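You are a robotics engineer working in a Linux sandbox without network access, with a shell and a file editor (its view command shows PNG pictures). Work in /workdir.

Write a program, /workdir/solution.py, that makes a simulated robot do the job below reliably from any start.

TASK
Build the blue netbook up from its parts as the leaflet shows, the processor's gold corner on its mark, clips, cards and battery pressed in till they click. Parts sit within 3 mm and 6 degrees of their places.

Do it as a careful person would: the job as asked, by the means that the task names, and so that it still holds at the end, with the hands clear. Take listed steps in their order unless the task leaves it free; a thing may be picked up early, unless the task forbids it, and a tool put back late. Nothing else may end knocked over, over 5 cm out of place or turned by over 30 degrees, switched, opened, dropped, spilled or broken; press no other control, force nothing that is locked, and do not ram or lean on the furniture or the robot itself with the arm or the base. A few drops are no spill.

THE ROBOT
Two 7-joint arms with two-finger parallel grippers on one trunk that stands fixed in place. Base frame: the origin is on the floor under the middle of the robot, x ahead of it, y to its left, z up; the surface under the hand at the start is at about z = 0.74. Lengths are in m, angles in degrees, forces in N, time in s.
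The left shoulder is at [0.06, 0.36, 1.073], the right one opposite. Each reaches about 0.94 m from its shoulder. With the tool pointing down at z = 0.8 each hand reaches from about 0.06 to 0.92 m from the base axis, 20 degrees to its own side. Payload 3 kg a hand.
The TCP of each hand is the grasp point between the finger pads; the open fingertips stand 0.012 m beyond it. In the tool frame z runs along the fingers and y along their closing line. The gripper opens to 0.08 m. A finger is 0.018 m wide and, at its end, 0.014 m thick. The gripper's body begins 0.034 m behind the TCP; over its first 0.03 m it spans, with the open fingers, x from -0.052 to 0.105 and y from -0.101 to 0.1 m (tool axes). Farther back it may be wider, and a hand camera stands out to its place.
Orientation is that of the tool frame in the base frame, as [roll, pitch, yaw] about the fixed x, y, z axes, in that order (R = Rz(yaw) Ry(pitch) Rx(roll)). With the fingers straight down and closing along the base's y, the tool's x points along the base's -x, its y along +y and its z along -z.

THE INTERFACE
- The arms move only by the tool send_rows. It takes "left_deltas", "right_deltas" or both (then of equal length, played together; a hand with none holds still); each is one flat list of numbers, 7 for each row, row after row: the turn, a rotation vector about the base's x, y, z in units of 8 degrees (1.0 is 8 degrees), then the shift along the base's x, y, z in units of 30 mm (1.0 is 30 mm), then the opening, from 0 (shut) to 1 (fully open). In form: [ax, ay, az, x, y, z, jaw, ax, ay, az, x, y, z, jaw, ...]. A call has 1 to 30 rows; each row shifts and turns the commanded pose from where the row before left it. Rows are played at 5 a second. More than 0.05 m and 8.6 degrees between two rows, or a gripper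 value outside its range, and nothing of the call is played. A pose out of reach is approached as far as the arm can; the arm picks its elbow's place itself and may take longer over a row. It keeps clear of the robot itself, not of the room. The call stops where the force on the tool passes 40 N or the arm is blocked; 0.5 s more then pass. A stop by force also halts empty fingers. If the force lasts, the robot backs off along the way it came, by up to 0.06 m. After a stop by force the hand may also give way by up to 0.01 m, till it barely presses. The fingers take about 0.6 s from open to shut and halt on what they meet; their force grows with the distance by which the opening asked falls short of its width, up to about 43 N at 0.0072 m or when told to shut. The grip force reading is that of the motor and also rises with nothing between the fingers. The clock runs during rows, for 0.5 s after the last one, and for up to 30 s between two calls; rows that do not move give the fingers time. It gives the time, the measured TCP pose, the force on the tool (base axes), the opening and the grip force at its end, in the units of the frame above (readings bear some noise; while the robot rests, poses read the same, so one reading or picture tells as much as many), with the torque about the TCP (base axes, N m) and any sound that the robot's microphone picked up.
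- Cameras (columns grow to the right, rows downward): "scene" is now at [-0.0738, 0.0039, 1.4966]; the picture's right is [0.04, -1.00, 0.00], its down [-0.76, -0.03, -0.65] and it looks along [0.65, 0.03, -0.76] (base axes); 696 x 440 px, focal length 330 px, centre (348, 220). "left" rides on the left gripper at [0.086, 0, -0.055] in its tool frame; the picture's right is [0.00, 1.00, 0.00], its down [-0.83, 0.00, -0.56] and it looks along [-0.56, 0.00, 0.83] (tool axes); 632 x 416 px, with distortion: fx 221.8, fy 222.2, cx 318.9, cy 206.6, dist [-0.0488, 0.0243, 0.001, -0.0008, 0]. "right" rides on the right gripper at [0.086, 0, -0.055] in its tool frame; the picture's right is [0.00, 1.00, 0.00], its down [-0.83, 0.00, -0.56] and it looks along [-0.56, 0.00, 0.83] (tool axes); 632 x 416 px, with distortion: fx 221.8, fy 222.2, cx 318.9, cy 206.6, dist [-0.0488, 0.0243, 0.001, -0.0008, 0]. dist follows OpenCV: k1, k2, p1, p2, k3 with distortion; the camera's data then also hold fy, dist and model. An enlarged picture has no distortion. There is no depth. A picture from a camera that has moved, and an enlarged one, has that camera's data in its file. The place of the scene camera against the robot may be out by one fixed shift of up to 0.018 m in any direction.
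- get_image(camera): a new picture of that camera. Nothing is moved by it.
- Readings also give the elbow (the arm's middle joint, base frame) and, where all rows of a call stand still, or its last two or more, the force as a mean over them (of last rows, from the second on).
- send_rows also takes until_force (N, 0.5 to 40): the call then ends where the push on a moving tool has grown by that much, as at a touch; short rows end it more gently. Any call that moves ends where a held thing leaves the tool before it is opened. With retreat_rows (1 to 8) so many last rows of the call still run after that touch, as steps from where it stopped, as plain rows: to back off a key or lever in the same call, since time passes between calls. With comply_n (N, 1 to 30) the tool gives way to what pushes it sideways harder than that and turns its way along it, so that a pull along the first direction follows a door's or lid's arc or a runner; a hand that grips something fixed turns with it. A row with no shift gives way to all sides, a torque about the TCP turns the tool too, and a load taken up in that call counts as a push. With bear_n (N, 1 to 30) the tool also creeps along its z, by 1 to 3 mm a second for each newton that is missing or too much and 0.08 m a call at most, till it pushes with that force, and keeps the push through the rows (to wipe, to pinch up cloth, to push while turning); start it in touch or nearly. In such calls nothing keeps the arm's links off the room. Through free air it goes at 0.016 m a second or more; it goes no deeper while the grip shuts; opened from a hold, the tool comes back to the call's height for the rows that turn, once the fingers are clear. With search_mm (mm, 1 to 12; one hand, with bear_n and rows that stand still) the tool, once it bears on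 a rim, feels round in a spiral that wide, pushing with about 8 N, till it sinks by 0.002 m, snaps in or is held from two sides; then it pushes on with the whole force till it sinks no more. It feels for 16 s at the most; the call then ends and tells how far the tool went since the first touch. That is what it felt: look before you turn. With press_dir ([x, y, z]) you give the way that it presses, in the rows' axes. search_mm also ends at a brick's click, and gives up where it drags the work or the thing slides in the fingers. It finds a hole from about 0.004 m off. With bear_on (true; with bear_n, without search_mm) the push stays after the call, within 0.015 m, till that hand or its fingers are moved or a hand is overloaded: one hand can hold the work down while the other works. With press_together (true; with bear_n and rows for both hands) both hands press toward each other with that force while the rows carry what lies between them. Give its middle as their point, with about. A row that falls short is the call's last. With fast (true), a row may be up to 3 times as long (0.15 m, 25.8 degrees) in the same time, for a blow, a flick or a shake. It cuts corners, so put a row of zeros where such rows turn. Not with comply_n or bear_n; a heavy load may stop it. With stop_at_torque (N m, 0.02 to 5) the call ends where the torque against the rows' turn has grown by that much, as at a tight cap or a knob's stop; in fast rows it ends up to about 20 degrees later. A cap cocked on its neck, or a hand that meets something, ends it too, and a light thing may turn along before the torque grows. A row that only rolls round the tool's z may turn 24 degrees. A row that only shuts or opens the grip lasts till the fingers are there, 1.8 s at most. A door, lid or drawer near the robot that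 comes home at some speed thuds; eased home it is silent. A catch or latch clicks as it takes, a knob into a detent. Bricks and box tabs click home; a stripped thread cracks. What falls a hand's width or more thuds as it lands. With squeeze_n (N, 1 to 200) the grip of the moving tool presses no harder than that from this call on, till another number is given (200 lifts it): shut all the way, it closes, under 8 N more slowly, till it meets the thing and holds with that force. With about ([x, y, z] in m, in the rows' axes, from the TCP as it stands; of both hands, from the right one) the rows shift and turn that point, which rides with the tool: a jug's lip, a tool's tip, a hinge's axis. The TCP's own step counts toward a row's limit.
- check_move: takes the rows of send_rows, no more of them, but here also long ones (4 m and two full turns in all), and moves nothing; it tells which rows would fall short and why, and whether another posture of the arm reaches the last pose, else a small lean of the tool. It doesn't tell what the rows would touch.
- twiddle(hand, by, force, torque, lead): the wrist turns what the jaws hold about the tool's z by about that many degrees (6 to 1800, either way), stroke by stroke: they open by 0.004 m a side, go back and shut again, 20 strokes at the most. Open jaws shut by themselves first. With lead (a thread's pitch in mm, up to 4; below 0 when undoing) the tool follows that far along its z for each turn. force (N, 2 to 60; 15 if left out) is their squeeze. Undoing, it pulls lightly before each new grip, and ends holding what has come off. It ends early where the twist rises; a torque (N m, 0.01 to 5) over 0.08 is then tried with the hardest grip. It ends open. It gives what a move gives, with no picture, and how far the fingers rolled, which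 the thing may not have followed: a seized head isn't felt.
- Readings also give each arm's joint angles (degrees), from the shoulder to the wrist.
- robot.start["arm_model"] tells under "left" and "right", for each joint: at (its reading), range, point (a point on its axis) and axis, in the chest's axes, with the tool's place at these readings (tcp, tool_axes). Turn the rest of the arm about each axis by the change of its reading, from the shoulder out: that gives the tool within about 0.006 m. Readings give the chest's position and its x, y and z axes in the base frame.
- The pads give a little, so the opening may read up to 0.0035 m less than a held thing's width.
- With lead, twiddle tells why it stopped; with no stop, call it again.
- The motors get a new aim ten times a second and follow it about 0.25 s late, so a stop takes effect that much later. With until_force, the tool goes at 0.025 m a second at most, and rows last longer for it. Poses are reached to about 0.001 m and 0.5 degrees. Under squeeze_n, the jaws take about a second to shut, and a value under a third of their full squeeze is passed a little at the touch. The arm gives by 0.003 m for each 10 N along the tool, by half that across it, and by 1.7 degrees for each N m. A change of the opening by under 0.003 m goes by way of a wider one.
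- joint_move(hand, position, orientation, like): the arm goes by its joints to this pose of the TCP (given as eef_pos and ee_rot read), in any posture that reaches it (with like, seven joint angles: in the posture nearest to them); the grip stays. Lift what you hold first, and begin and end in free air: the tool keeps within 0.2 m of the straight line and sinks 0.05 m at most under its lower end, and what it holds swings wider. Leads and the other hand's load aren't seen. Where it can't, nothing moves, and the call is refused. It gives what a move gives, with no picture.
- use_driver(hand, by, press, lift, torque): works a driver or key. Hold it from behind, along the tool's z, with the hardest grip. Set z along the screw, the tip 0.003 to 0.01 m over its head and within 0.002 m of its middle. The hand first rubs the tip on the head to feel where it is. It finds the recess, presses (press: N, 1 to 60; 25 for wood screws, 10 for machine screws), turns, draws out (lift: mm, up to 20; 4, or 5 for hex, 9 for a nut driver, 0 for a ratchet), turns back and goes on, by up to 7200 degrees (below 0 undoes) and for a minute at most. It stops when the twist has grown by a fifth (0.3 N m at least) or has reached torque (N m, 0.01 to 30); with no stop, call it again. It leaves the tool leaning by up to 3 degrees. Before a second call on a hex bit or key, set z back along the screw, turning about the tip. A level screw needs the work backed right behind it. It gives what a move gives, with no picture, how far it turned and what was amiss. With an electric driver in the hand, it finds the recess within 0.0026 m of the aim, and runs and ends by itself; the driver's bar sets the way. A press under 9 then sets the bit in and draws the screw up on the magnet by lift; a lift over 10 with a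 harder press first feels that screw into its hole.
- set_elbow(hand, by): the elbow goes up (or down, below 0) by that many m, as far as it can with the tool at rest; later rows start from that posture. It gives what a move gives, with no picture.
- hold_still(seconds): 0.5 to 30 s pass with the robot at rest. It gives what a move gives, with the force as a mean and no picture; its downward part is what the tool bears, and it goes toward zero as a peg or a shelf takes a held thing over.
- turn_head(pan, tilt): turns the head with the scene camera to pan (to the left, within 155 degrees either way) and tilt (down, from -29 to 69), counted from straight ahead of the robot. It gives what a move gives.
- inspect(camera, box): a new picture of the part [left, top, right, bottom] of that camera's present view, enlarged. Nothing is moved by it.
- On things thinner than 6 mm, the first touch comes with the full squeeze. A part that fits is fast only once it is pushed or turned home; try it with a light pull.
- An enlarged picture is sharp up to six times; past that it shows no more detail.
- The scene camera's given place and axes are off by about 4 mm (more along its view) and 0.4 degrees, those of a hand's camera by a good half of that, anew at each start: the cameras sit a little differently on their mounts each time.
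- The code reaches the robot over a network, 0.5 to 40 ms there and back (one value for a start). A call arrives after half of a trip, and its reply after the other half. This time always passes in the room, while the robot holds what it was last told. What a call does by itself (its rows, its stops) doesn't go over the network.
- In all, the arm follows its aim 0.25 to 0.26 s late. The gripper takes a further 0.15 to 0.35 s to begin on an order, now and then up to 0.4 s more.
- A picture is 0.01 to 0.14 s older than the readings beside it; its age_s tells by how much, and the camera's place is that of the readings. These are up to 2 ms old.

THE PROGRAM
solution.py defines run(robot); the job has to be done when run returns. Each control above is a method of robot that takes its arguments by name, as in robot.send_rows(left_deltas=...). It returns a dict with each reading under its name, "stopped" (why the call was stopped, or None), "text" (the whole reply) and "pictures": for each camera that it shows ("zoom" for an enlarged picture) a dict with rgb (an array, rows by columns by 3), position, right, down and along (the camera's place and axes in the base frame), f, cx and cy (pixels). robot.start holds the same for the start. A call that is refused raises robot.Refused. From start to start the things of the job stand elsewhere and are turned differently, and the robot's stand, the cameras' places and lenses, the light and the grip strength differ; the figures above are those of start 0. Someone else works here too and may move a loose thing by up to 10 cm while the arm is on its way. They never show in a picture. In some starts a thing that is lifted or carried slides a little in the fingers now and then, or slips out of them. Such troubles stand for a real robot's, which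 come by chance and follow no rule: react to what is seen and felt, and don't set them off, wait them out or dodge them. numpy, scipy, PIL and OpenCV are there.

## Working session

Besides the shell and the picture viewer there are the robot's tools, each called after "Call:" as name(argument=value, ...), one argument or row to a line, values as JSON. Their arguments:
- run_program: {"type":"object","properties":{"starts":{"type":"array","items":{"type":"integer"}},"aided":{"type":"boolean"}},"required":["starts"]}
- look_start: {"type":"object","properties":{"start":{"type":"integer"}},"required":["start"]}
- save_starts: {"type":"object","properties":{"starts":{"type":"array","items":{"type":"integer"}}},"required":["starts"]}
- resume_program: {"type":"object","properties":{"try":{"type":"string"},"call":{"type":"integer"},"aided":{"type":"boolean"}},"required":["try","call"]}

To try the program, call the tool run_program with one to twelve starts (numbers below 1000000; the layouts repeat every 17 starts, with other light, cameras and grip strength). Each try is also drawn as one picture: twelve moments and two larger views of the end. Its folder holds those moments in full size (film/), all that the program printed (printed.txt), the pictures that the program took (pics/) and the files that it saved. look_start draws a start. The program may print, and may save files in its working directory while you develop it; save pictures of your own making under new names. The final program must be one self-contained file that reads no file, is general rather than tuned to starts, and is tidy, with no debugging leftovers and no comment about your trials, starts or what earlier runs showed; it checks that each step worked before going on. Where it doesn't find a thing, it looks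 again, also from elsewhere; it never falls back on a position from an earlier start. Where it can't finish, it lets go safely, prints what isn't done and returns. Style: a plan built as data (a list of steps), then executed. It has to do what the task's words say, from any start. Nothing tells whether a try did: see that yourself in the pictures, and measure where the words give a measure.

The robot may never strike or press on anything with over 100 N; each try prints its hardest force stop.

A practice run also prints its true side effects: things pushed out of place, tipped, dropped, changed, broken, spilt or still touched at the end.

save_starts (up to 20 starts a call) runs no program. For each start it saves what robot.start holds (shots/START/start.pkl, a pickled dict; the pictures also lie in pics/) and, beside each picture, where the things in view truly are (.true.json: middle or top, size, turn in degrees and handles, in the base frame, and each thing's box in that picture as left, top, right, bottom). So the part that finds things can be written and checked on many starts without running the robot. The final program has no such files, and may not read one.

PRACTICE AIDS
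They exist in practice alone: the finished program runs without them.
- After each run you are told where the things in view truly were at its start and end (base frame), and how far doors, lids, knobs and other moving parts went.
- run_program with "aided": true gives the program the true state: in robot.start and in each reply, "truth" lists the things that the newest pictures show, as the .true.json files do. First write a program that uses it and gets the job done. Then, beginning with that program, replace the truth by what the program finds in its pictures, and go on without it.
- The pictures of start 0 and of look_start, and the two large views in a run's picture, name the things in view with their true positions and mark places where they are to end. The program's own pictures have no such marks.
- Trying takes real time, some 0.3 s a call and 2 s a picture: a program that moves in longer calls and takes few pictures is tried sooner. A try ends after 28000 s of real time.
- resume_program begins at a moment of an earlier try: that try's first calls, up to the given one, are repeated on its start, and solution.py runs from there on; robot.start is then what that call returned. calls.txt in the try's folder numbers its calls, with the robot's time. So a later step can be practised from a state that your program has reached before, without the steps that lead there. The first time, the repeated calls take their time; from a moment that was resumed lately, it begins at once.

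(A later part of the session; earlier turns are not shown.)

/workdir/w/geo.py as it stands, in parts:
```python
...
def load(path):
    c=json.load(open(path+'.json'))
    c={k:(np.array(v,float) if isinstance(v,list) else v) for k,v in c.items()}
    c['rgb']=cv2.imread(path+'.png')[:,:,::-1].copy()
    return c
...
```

View /workdir/w/a.png

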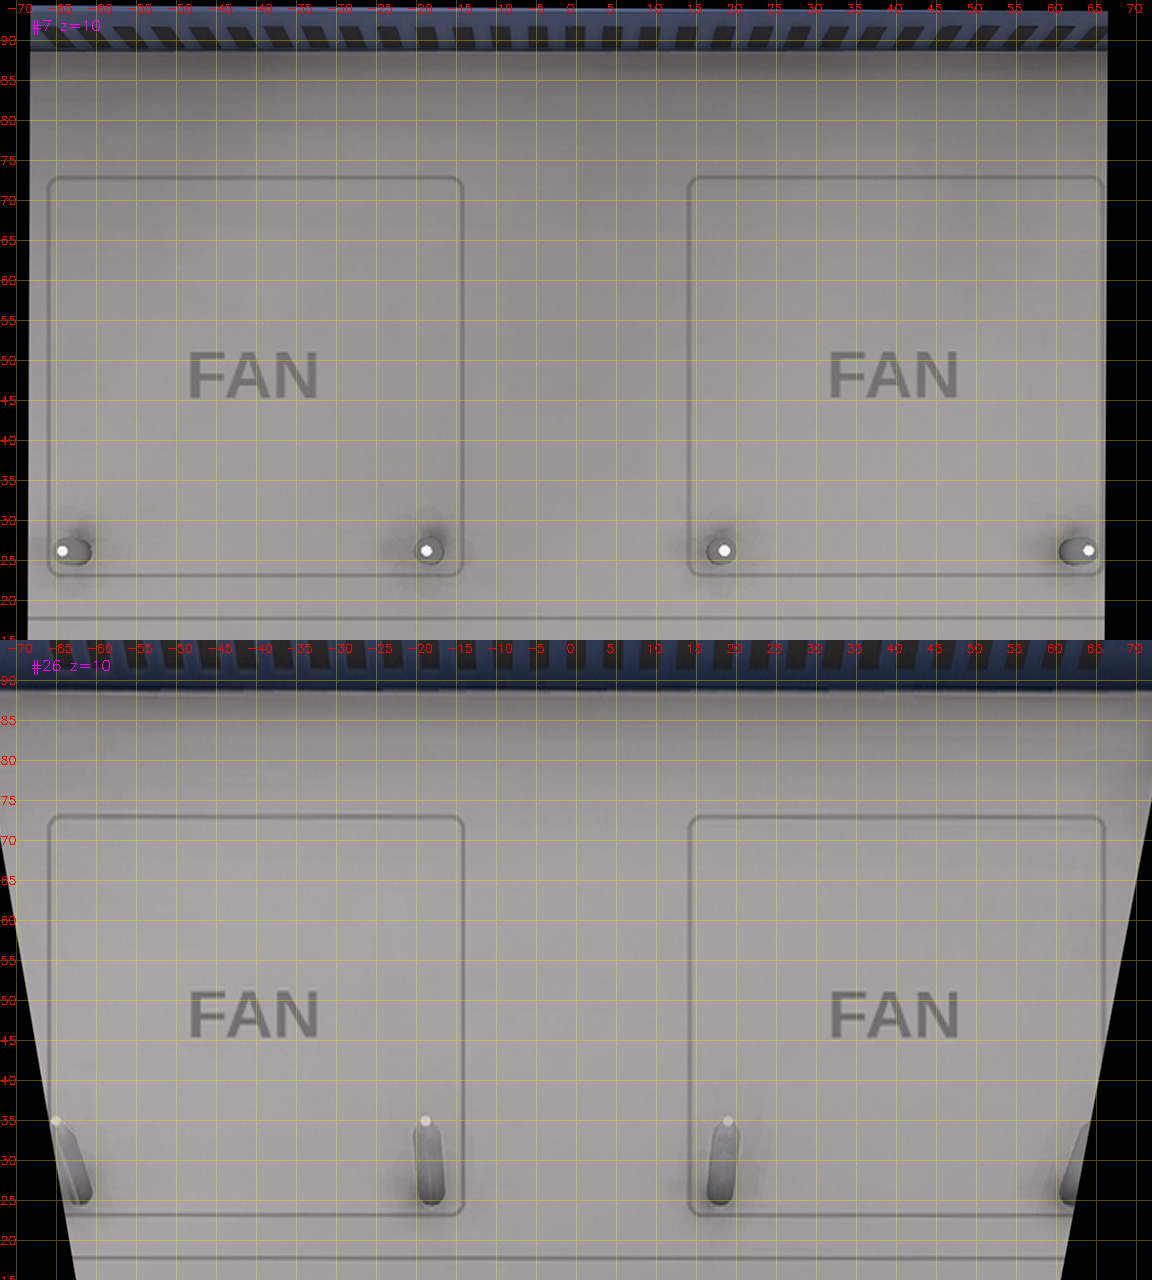

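View /workdir/w/b.png

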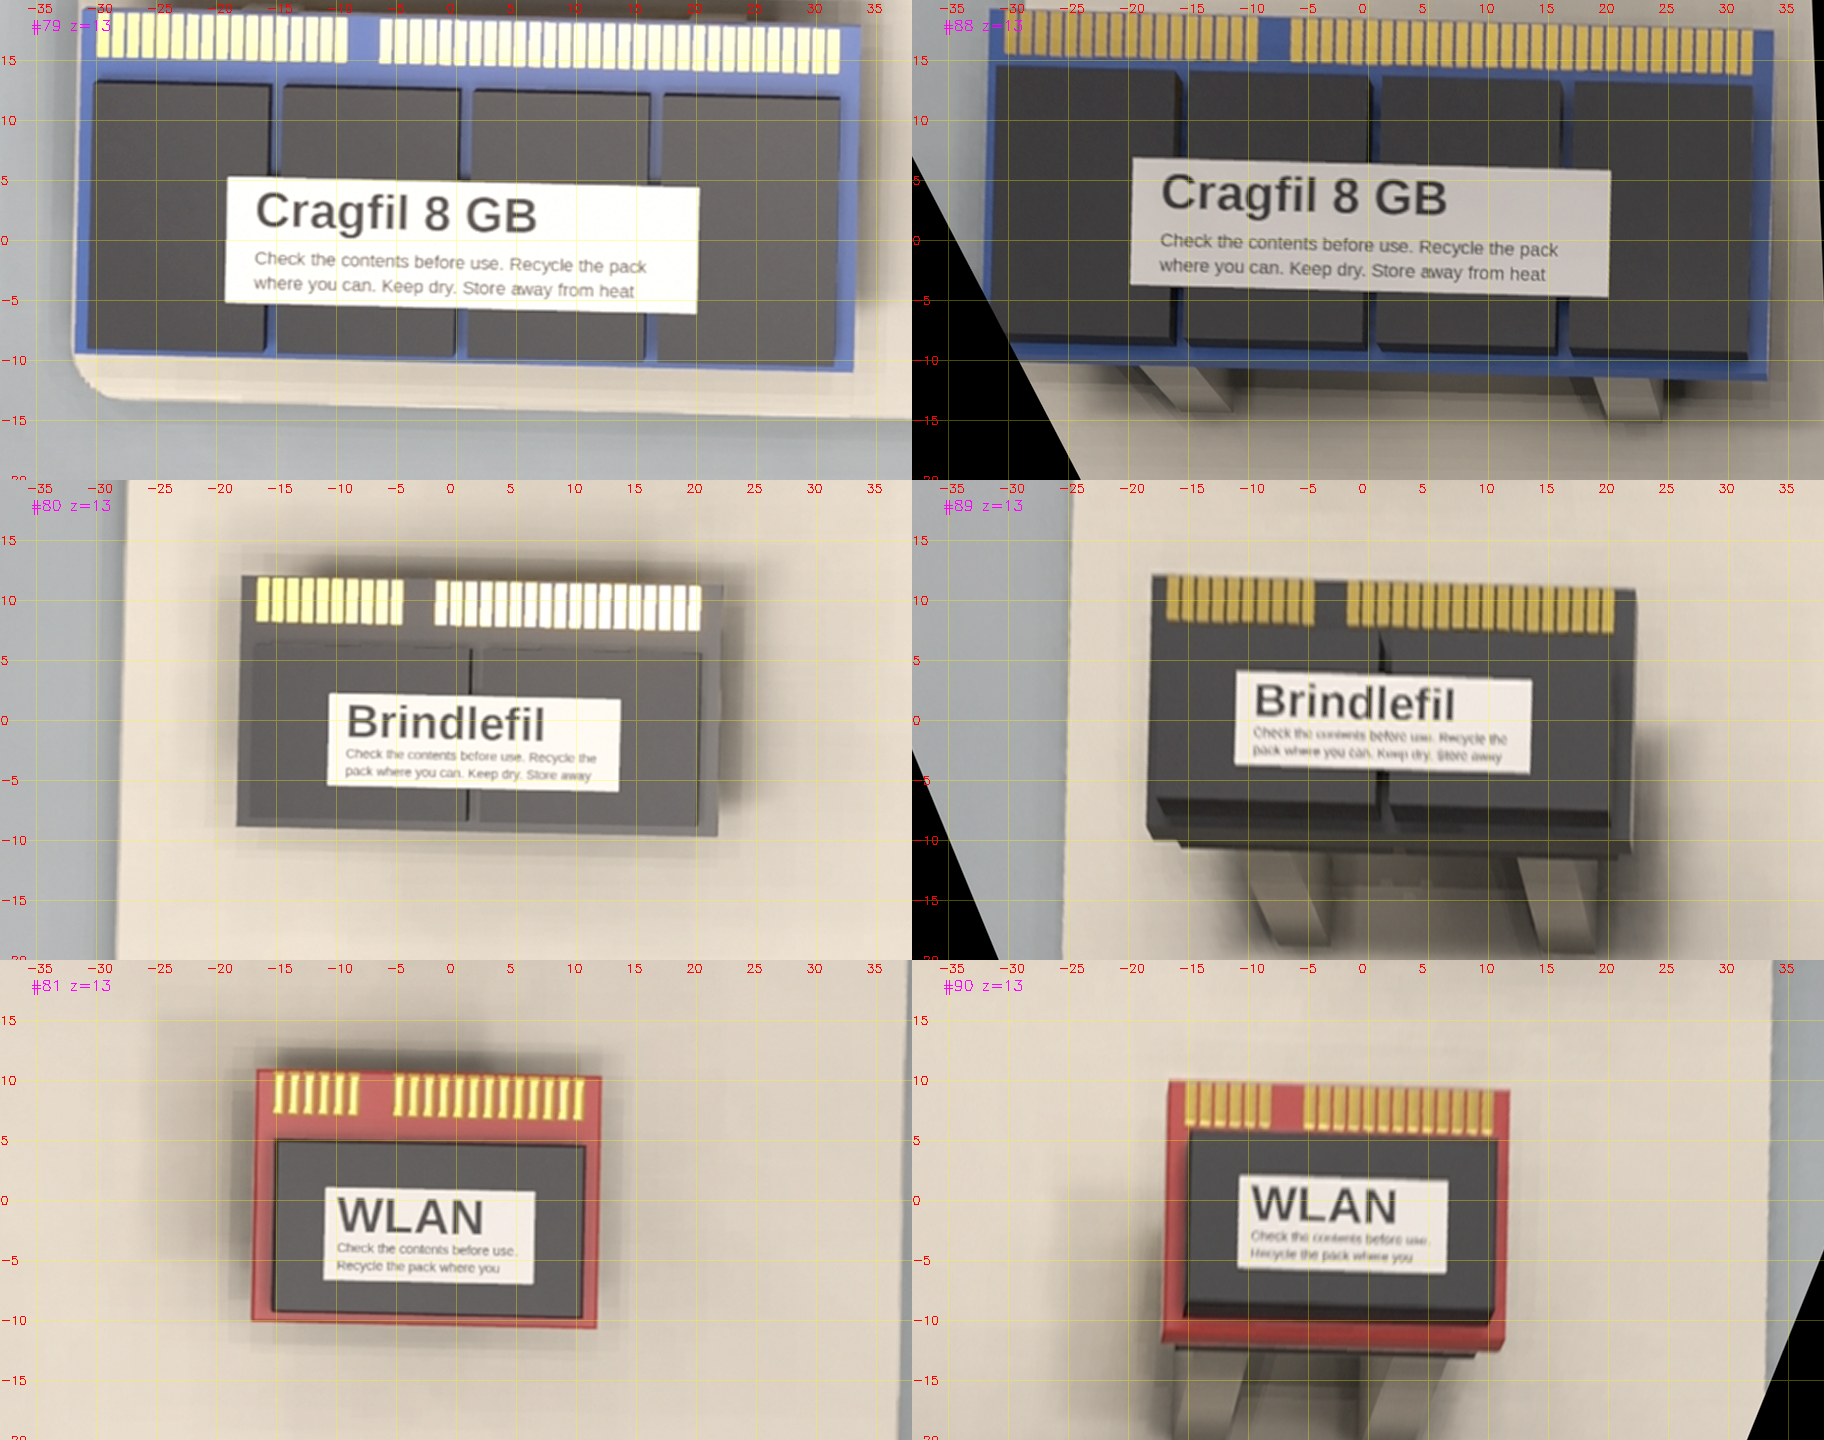

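View /workdir/w/c.png

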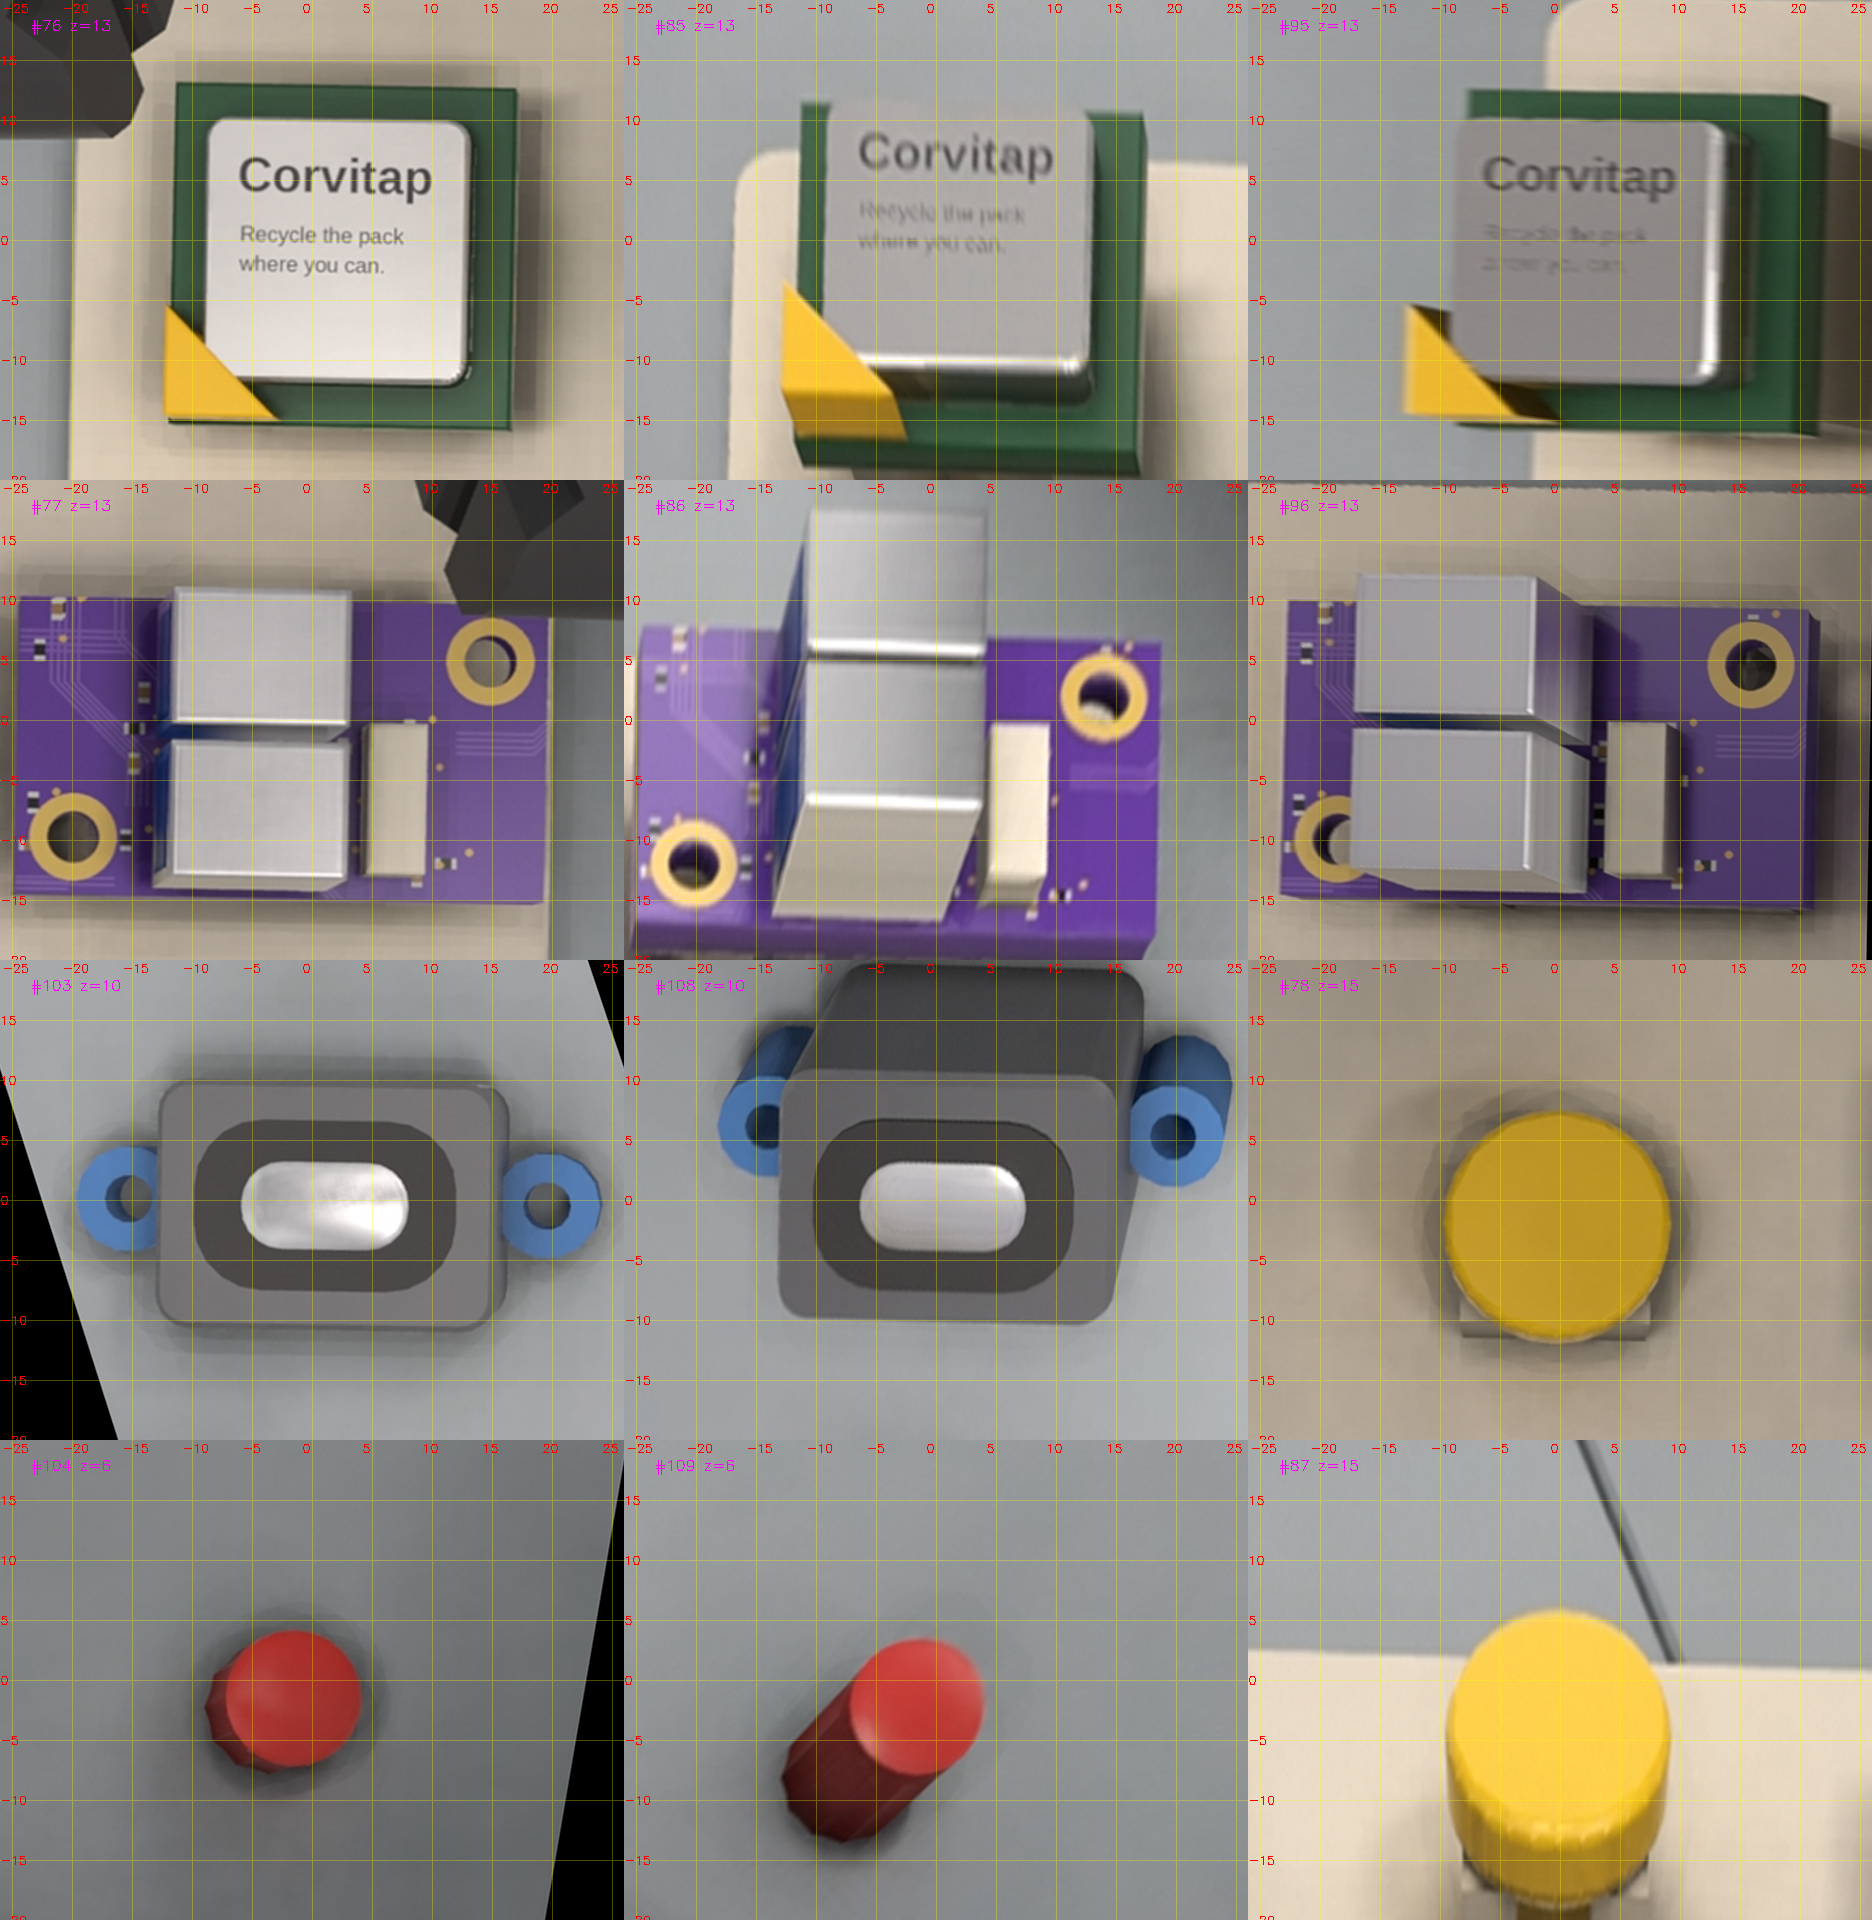

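```bash
cd /workdir/w; cat > mount.py <<'EOF'
import pickle,numpy as np
from scipy.spatial.transform import Rotation as Rot
np.set_printoptions(suppress=True,precision=2,linewidth=200)
def rel(c,r,h):
    R=Rot.from_euler('xyz',r[h+'_ee_rot'],degrees=True); A=Rot.from_matrix(np.stack([c['right'],c['down'],c['along']],1))
    return np.r_[R.inv().apply(c['position']-r[h+'_eef_pos'])*1000,(R.inv()*A).as_euler('xyz',degrees=True)]
L=pickle.load(open('../runs/004_start0/log.pkl','rb'))
last=None
for n,name,k,r,p,st in L:
    if name=='inspect' and last!='inspect': print(n,k['camera'],rel(p['zoom'],st,k['camera']),list(r.keys())[:6] if n<5 else '')
    last=name
for i in range(17):
    s=pickle.load(open(f'../shots/{i}/start.pkl','rb'))
    print(i,rel(s['pictures']['left'],s,'left'),rel(s['pictures']['right'],s,'right'))
L=pickle.load(open('../runs/005_start0/log.pkl','rb'))
for n,name,k,r,p,st in L[4:22]: print(n,r['right_eef_pos'],r['right_joint angles'],r['right_elbow'])
EOF
python3 mount.py
```

```text
4 left [ 85.84  -0.81 -54.27 -34.22   0.    90.01] ['stopped', 'text', '2.30 times; it has an f, cx and cy of its own', 'truth']
13 left [ 86.5    0.61 -54.5  -34.24  -0.01  90.03] 
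22 left [ 86.14  -0.69 -54.64 -34.25   0.    90.03] 
31 left [ 86.44  -0.3  -54.05 -34.24   0.02  90.02] 
38 left [ 86.7    0.36 -54.63 -34.25  -0.09  90.05] 
45 left [ 86.38   0.29 -53.87 -34.23  -0.03  90.06] 
50 left [ 86.56   0.2  -54.6  -34.24  -0.04  90.  ] 
55 left [ 86.53   0.28 -53.97 -34.23  -0.    90.05] 
59 left [ 86.58   0.3  -54.82 -34.27  -0.01  90.06] 
63 left [ 85.68   1.   -54.91 -34.14  -0.05  89.98] 
68 right [ 85.4    0.19 -54.29 -34.26   0.04  90.03] 
77 right [ 85.99   0.22 -54.36 -34.28   0.03  89.99] 
86 right [ 85.55  -0.18 -54.16 -34.17  -0.05  90.01] 
95 right [ 85.25   0.4  -54.56 -34.2   -0.01  90.05] 
99 right [ 85.39   0.16 -54.03 -34.19  -0.04  90.04] 
0 [ 86.7    0.1  -54.2  -34.25  -0.03  89.99] [ 85.6    0.1  -54.1  -34.26  -0.02  89.98]
1 [ 84.8   -0.1  -54.7  -34.21   0.06  89.96] [ 86.    -0.3  -54.2  -34.19   0.07  89.92]
2 [ 85.5   -1.   -54.7  -34.25   0.04  89.89] [ 85.7   -0.1  -54.3  -34.27   0.06  89.9 ]
3 [ 85.1   -0.7  -54.3  -34.22  -0.03  90.01] [ 85.6   -0.1  -54.4  -34.2   -0.04  90.02]
4 [ 85.     0.1  -54.6  -34.13  -0.05  90.01] [ 85.6   -0.3  -54.4  -34.14  -0.05  90.03]
5 [ 86.1    0.75 -54.5  -34.21  -0.04  90.06] [ 85.7    0.1  -54.6  -34.19  -0.04  89.95]
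6 [ 84.6   -0.   -55.   -34.15  -0.03  89.98] [ 85.7   -0.6  -54.2  -34.13  -0.04  89.99]
7 [ 85.8    0.6  -54.6  -34.21   0.02  89.96] [ 85.3   -0.2  -54.4  -34.19   0.01  89.94]
8 [ 85.6   -1.   -54.6  -34.23  -0.08  90.03] [ 85.9    0.1  -54.3  -34.23  -0.04  90.03]
9 [ 85.7   -1.4  -54.6  -34.13  -0.    89.96] [ 85.9   -0.3  -54.1  -34.12  -0.03  89.97]
10 [ 85.2    0.5  -54.4  -34.29  -0.02  89.95] [ 85.4   -0.1  -54.   -34.28  -0.03  89.95]
11 [ 85.1   -0.9  -54.5  -34.17  -0.04  89.96] [ 85.8   -0.3  -54.   -34.2   -0.03  89.95]
12 [ 84.6   -0.2  -54.8  -34.19  -0.04  89.98] [ 85.7   -0.6  -54.4  -34.19  -0.03  89.98]
13 [ 85.5    0.9  -54.5  -34.24   0.01  90.  ] [ 85.7    0.1  -54.2  -34.24   0.    90.01]
14 [ 85.9    1.   -54.4  -34.22  -0.06  89.99] [ 85.3    0.3  -54.4  -34.23  -0.07  89.99]
15 [ 86.3   -0.8  -54.7  -34.31  -0.04  89.96] [ 85.9    0.2  -54.4  -34.27  -0.03  89.96]
16 [ 85.5   -0.7  -54.6  -34.14  -0.02  89.96] [ 86.     0.   -54.3  -34.15  -0.03  89.95]
5 [0.4006, -0.0999, 0.801] [22.1, 15.4, 12.8, 149.6, -12.5, 15.8, 46.5] [0.2025, -0.2811, 1.3568]
6 [0.4006, -0.0999, 0.801] [22.1, 15.4, 12.8, 149.6, -12.5, 15.8, 46.5] [0.2025, -0.2811, 1.3568]
7 [0.4004, -0.0999, 0.7998] [22.2, 15.6, 12.6, 149.6, -12.7, 15.7, 46.6] [0.2023, -0.2816, 1.3556]
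8 [0.4005, -0.0999, 0.8] [22.2, 15.6, 12.6, 149.6, -12.7, 15.7, 46.6] [0.2023, -0.2816, 1.3556]
9 [0.4005, -0.0999, 0.8] [22.2, 15.6, 12.6, 149.6, -12.7, 15.7, 46.6] [0.2023, -0.2816, 1.3556]
10 [0.4017, -0.0998, 0.7999] [22.1, 15.7, 12.6, 149.4, -12.6, 15.8, 46.5] [0.2039, -0.285, 1.3559]
11 [0.4017, -0.0998, 0.7999] [22.1, 15.7, 12.6, 149.5, -12.7, 15.8, 46.5] [0.2039, -0.285, 1.3559]
12 [0.4016, -0.1008, 0.7999] [22.0, 15.6, 12.6, 149.6, -12.6, 15.7, 46.4] [0.202, -0.2826, 1.354]
13 [0.4016, -0.1008, 0.7999] [22.0, 15.6, 12.6, 149.6, -12.6, 15.7, 46.4] [0.202, -0.2826, 1.354]
14 [0.4016, -0.1008, 0.7999] [22.0, 15.6, 12.6, 149.6, -12.6, 15.7, 46.4] [0.202, -0.2826, 1.354]
15 [0.4011, -0.1013, 0.7999] [22.0, 15.5, 12.6, 149.7, -12.6, 15.6, 46.4] [0.2054, -0.2815, 1.3555]
16 [0.4009, -0.1012, 0.7998] [22.0, 15.6, 12.6, 149.7, -12.6, 15.7, 46.4] [0.2034, -0.2797, 1.354]
17 [0.401, -0.1012, 0.7998] [22.0, 15.5, 12.6, 149.7, -12.6, 15.7, 46.4] [0.2034, -0.2797, 1.354]
18 [0.401, -0.1025, 0.7988] [22.0, 15.7, 12.5, 149.8, -12.8, 15.5, 46.4] [0.2053, -0.2817, 1.3522]
19 [0.4011, -0.1024, 0.7989] [22.0, 15.7, 12.5, 149.8, -12.8, 15.5, 46.4] [0.2053, -0.2817, 1.3522]
20 [0.4011, -0.1024, 0.799] [22.0, 15.7, 12.5, 149.8, -12.8, 15.5, 46.4] [0.2053, -0.2817, 1.3522]
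21 [0.4013, -0.1021, 0.7923] [22.7, 16.9, 11.6, 149.4, -13.6, 14.5, 47.1] [0.2102, -0.2782, 1.3516]
22 [0.401, -0.1018, 0.7867] [23.2, 18.0, 10.9, 149.2, -14.4, 13.8, 47.6] [0.2126, -0.2752, 1.35]
```

```bash
cd /workdir; ls; ls w runs; cat w/xlib.py; cat solution.py | head -80
```

```text
pics
runs
shots
solution.py
start0
w
runs:
002_start0
003_start0
004_start0
005_start0

w:
a.png
all0.png
all1.png
b.png
ba.py
c.png
d.png
geo.py
he004.pkl
mont.py
mount.py
ortho.py
xlib.py
import numpy as np, time, pickle, json
from scipy.spatial.transform import Rotation as Rot
CAM_T=np.array([0.086,0,-0.055])
def pose(r,h):
    return np.array(r[h+'_eef_pos']), Rot.from_euler('xyz',r[h+'_ee_rot'],degrees=True)
def ori(yaw=0,pitch=0):
    return Rot.from_euler('z',yaw,degrees=True)*Rot.from_euler('xyz',[180,pitch,180],degrees=True)
class X:
    def __init__(s,robot):
        s.robot=robot; s.r=robot.start; s.n=0; s.log=[]
    def call(s,name,**k):
        r=getattr(s.robot,name)(**k); s.n+=1
        if 'left_eef_pos' in r: s.r=r
        s.log.append((s.n,name,k,{a:b for a,b in r.items() if a!='pictures'},{c:{a:b for a,b in p.items() if a!='rgb'} for c,p in r['pictures'].items()},{a:b for a,b in s.r.items() if a!='pictures'}))
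        pickle.dump(s.log,open('log.pkl','wb'))
        return r
    def move(s,h,p,R1,jaw=1.0,settle=1,step=0.04,**k):
        p0,R0=pose(s.r,h)
        rv=(R1*R0.inv()).as_rotvec(degrees=True); d=np.array(p)-p0
        n=int(max(1,np.ceil(np.linalg.norm(d)/step),np.ceil(np.linalg.norm(rv)/8)))
        row=list(rv/n/8)+list(d/n/0.03)+[jaw]
        r=s.call('send_rows',**{h+'_deltas':row*n+([0]*6+[jaw])*settle},**k)
        p2,R2=pose(r,h)
        print(s.n,h,'move err mm',np.round((p2-p)*1000,1),'deg',np.round((R2*R1.inv()).as_rotvec(degrees=True),2),'F',r[h+'_contact_force'],'w',r[h+'_width'],r['stopped'])
        return r
    def cam_to(s,h,c,R,jaw=1.0):
        return s.move(h,np.array(c)-R.apply(CAM_T),R,jaw)
    def zoom(s,h,pt,half):
        p,R=pose(s.r,h)
        q=R.inv().apply(np.array(pt)-p)-CAM_T
        x=q[1]; y=q@[-0.827,0,-0.563]; z=q@[-0.563,0,0.827]
        u=318.9+221.8*x/z; v=206.6+222.2*y/z
        hv=max(35,222*half/z); hu=hv*632/416
        u=np.clip(u,hu,632-hu); v=np.clip(v,hv,416-hv)
        r=s.call('inspect',camera=h,box=[int(u-hu),int(v-hv),int(u+hu),int(v+hv)])
        print(s.n,'zoom',h,pt,r['text'])
        return r
import numpy as np, time, pickle, json
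from scipy.spatial.transform import Rotation as Rot
CAM_T=np.array([0.086,0,-0.055])
def pose(r,h):
    return np.array(r[h+'_eef_pos']), Rot.from_euler('xyz',r[h+'_ee_rot'],degrees=True)
def ori(yaw=0,pitch=0):
    return Rot.from_euler('z',yaw,degrees=True)*Rot.from_euler('xyz',[180,pitch,180],degrees=True)
class X:
    def __init__(s,robot):
        s.robot=robot; s.r=robot.start; s.n=0; s.log=[]
    def call(s,name,**k):
        r=getattr(s.robot,name)(**k); s.n+=1
        if 'left_eef_pos' in r: s.r=r
        s.log.append((s.n,name,k,{a:b for a,b in r.items() if a!='pictures'},{c:{a:b for a,b in p.items() if a!='rgb'} for c,p in r['pictures'].items()},{a:b for a,b in s.r.items() if a!='pictures'}))
        pickle.dump(s.log,open('log.pkl','wb'))
        return r
    def move(s,h,p,R1,jaw=1.0,settle=1,step=0.04,**k):
        p0,R0=pose(s.r,h)
        rv=(R1*R0.inv()).as_rotvec(degrees=True); d=np.array(p)-p0
        n=int(max(1,np.ceil(np.linalg.norm(d)/step),np.ceil(np.linalg.norm(rv)/8)))
        row=list(rv/n/8)+list(d/n/0.03)+[jaw]
        r=s.call('send_rows',**{h+'_deltas':row*n+([0]*6+[jaw])*settle},**k)
        p2,R2=pose(r,h)
        print(s.n,h,'move err mm',np.round((p2-p)*1000,1),'deg',np.round((R2*R1.inv()).as_rotvec(degrees=True),2),'F',r[h+'_contact_force'],'w',r[h+'_width'],r['stopped'])
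        return r
    def cam_to(s,h,c,R,jaw=1.0):
        return s.move(h,np.array(c)-R.apply(CAM_T),R,jaw)
    def zoom(s,h,pt,half):
        p,R=pose(s.r,h)
        q=R.inv().apply(np.array(pt)-p)-CAM_T
        x=q[1]; y=q@[-0.827,0,-0.563]; z=q@[-0.563,0,0.827]
        u=318.9+221.8*x/z; v=206.6+222.2*y/z
        hv=max(35,222*half/z); hu=hv*632/416
        u=np.clip(u,hu,632-hu); v=np.clip(v,hv,416-hv)
        r=s.call('inspect',camera=h,box=[int(u-hu),int(v-hv),int(u+hu),int(v+hv)])
        print(s.n,'zoom',h,pt,r['text'])
        return r
def run(robot):
    x=X(robot)
    x.move('left',[0.45,0.45,1.0],ori())
    h='right'
    tgt=np.array([0.40,-0.1,0.80])
    x.move(h,tgt,ori(),jaw=0.3)
    def rows(rs,**k):
        t=time.time()
        r=x.call('send_rows',**{h+'_deltas':[float(v) for row in rs for v in row]},**k)
        p,R=pose(r,h)
        print(x.n,len(rs),np.round(np.sum(rs,0)[3:6]*30,2),'->',np.round((p-tgt)*1000,1),np.round((R*ori().inv()).as_rotvec(degrees=True),2),r[h+'_contact_force'],r[h+'_width'],r['stopped'],r['time_s'],round(time.time()-t,1),k)
        return r
    def d(dx,dy,dz,j=0.3): return [0,0,0,dx/30,dy/30,dz/30,j]
    for i in range(3): rows([d(0,0,0)])
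    rows([d(0,0,0)]*8)
    for i in range(5): rows([d(0.3,0,0)])
    for i in range(5): rows([d(0,-0.3,0)])
    for i in range(4): rows([d(0,0,-0.3)])
    for i in range(4): rows([d(0,0,-3)]*2)
    for i in range(4): rows([d(0,0,3)]*2+[d(0,0,0)]*2)
    rows([d(0,0,-10,0)]*3)
    r=rows([d(0,0,-3,0)]*10,until_force=3); print(r['text'])
    rows([d(0,0,0,0)]*3)
    rows([d(0,0,5,0)])
    r=rows([d(0,0,-1,0)]*10,until_force=2)
    rows([d(0,0,0,0)]*3)
    for i in range(3): rows([d(0,0,-1,0)]+[d(0,0,0,0)]*2)
    rows([d(0,0,10,0.5)]+[d(0,0,0,0.5)]*2)
    r=rows([d(0,0,-1,0.5)]*15,until_force=2)
    rows([d(0,0,0,0.5)]*3)
    rows([d(0,0,20,0.5)]*3)
    for j in (0,0.25,0.6):
        rows([d(0,0,0,j)])
        x.call('inspect',camera=h,box=[200,250,440,408])
    x.call('get_image',camera=h)
    cam=robot.start['pictures']['scene']
    al=np.array(cam['along']); P=np.array(cam['position'])+al*0.62+np.array([0,-0.05,0])
    for R,j in ((ori(0,-40),0.25),(ori(0,-40)*Rot.from_euler('z',90,degrees=True),0.25)):
        x.move(h,P,R,jaw=j)
        q=P-cam['position']; u=348+cam['f']*(q@cam['right'])/(q@al); v=220+cam['f']*(q@cam['down'])/(q@al)
        x.call('inspect',camera='scene',box=[int(u-58),int(v-55),int(u+58),int(v+18)])
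        x.call('inspect',camera='scene',box=[int(u-116),int(v-120),int(u+116),int(v+26)])
```

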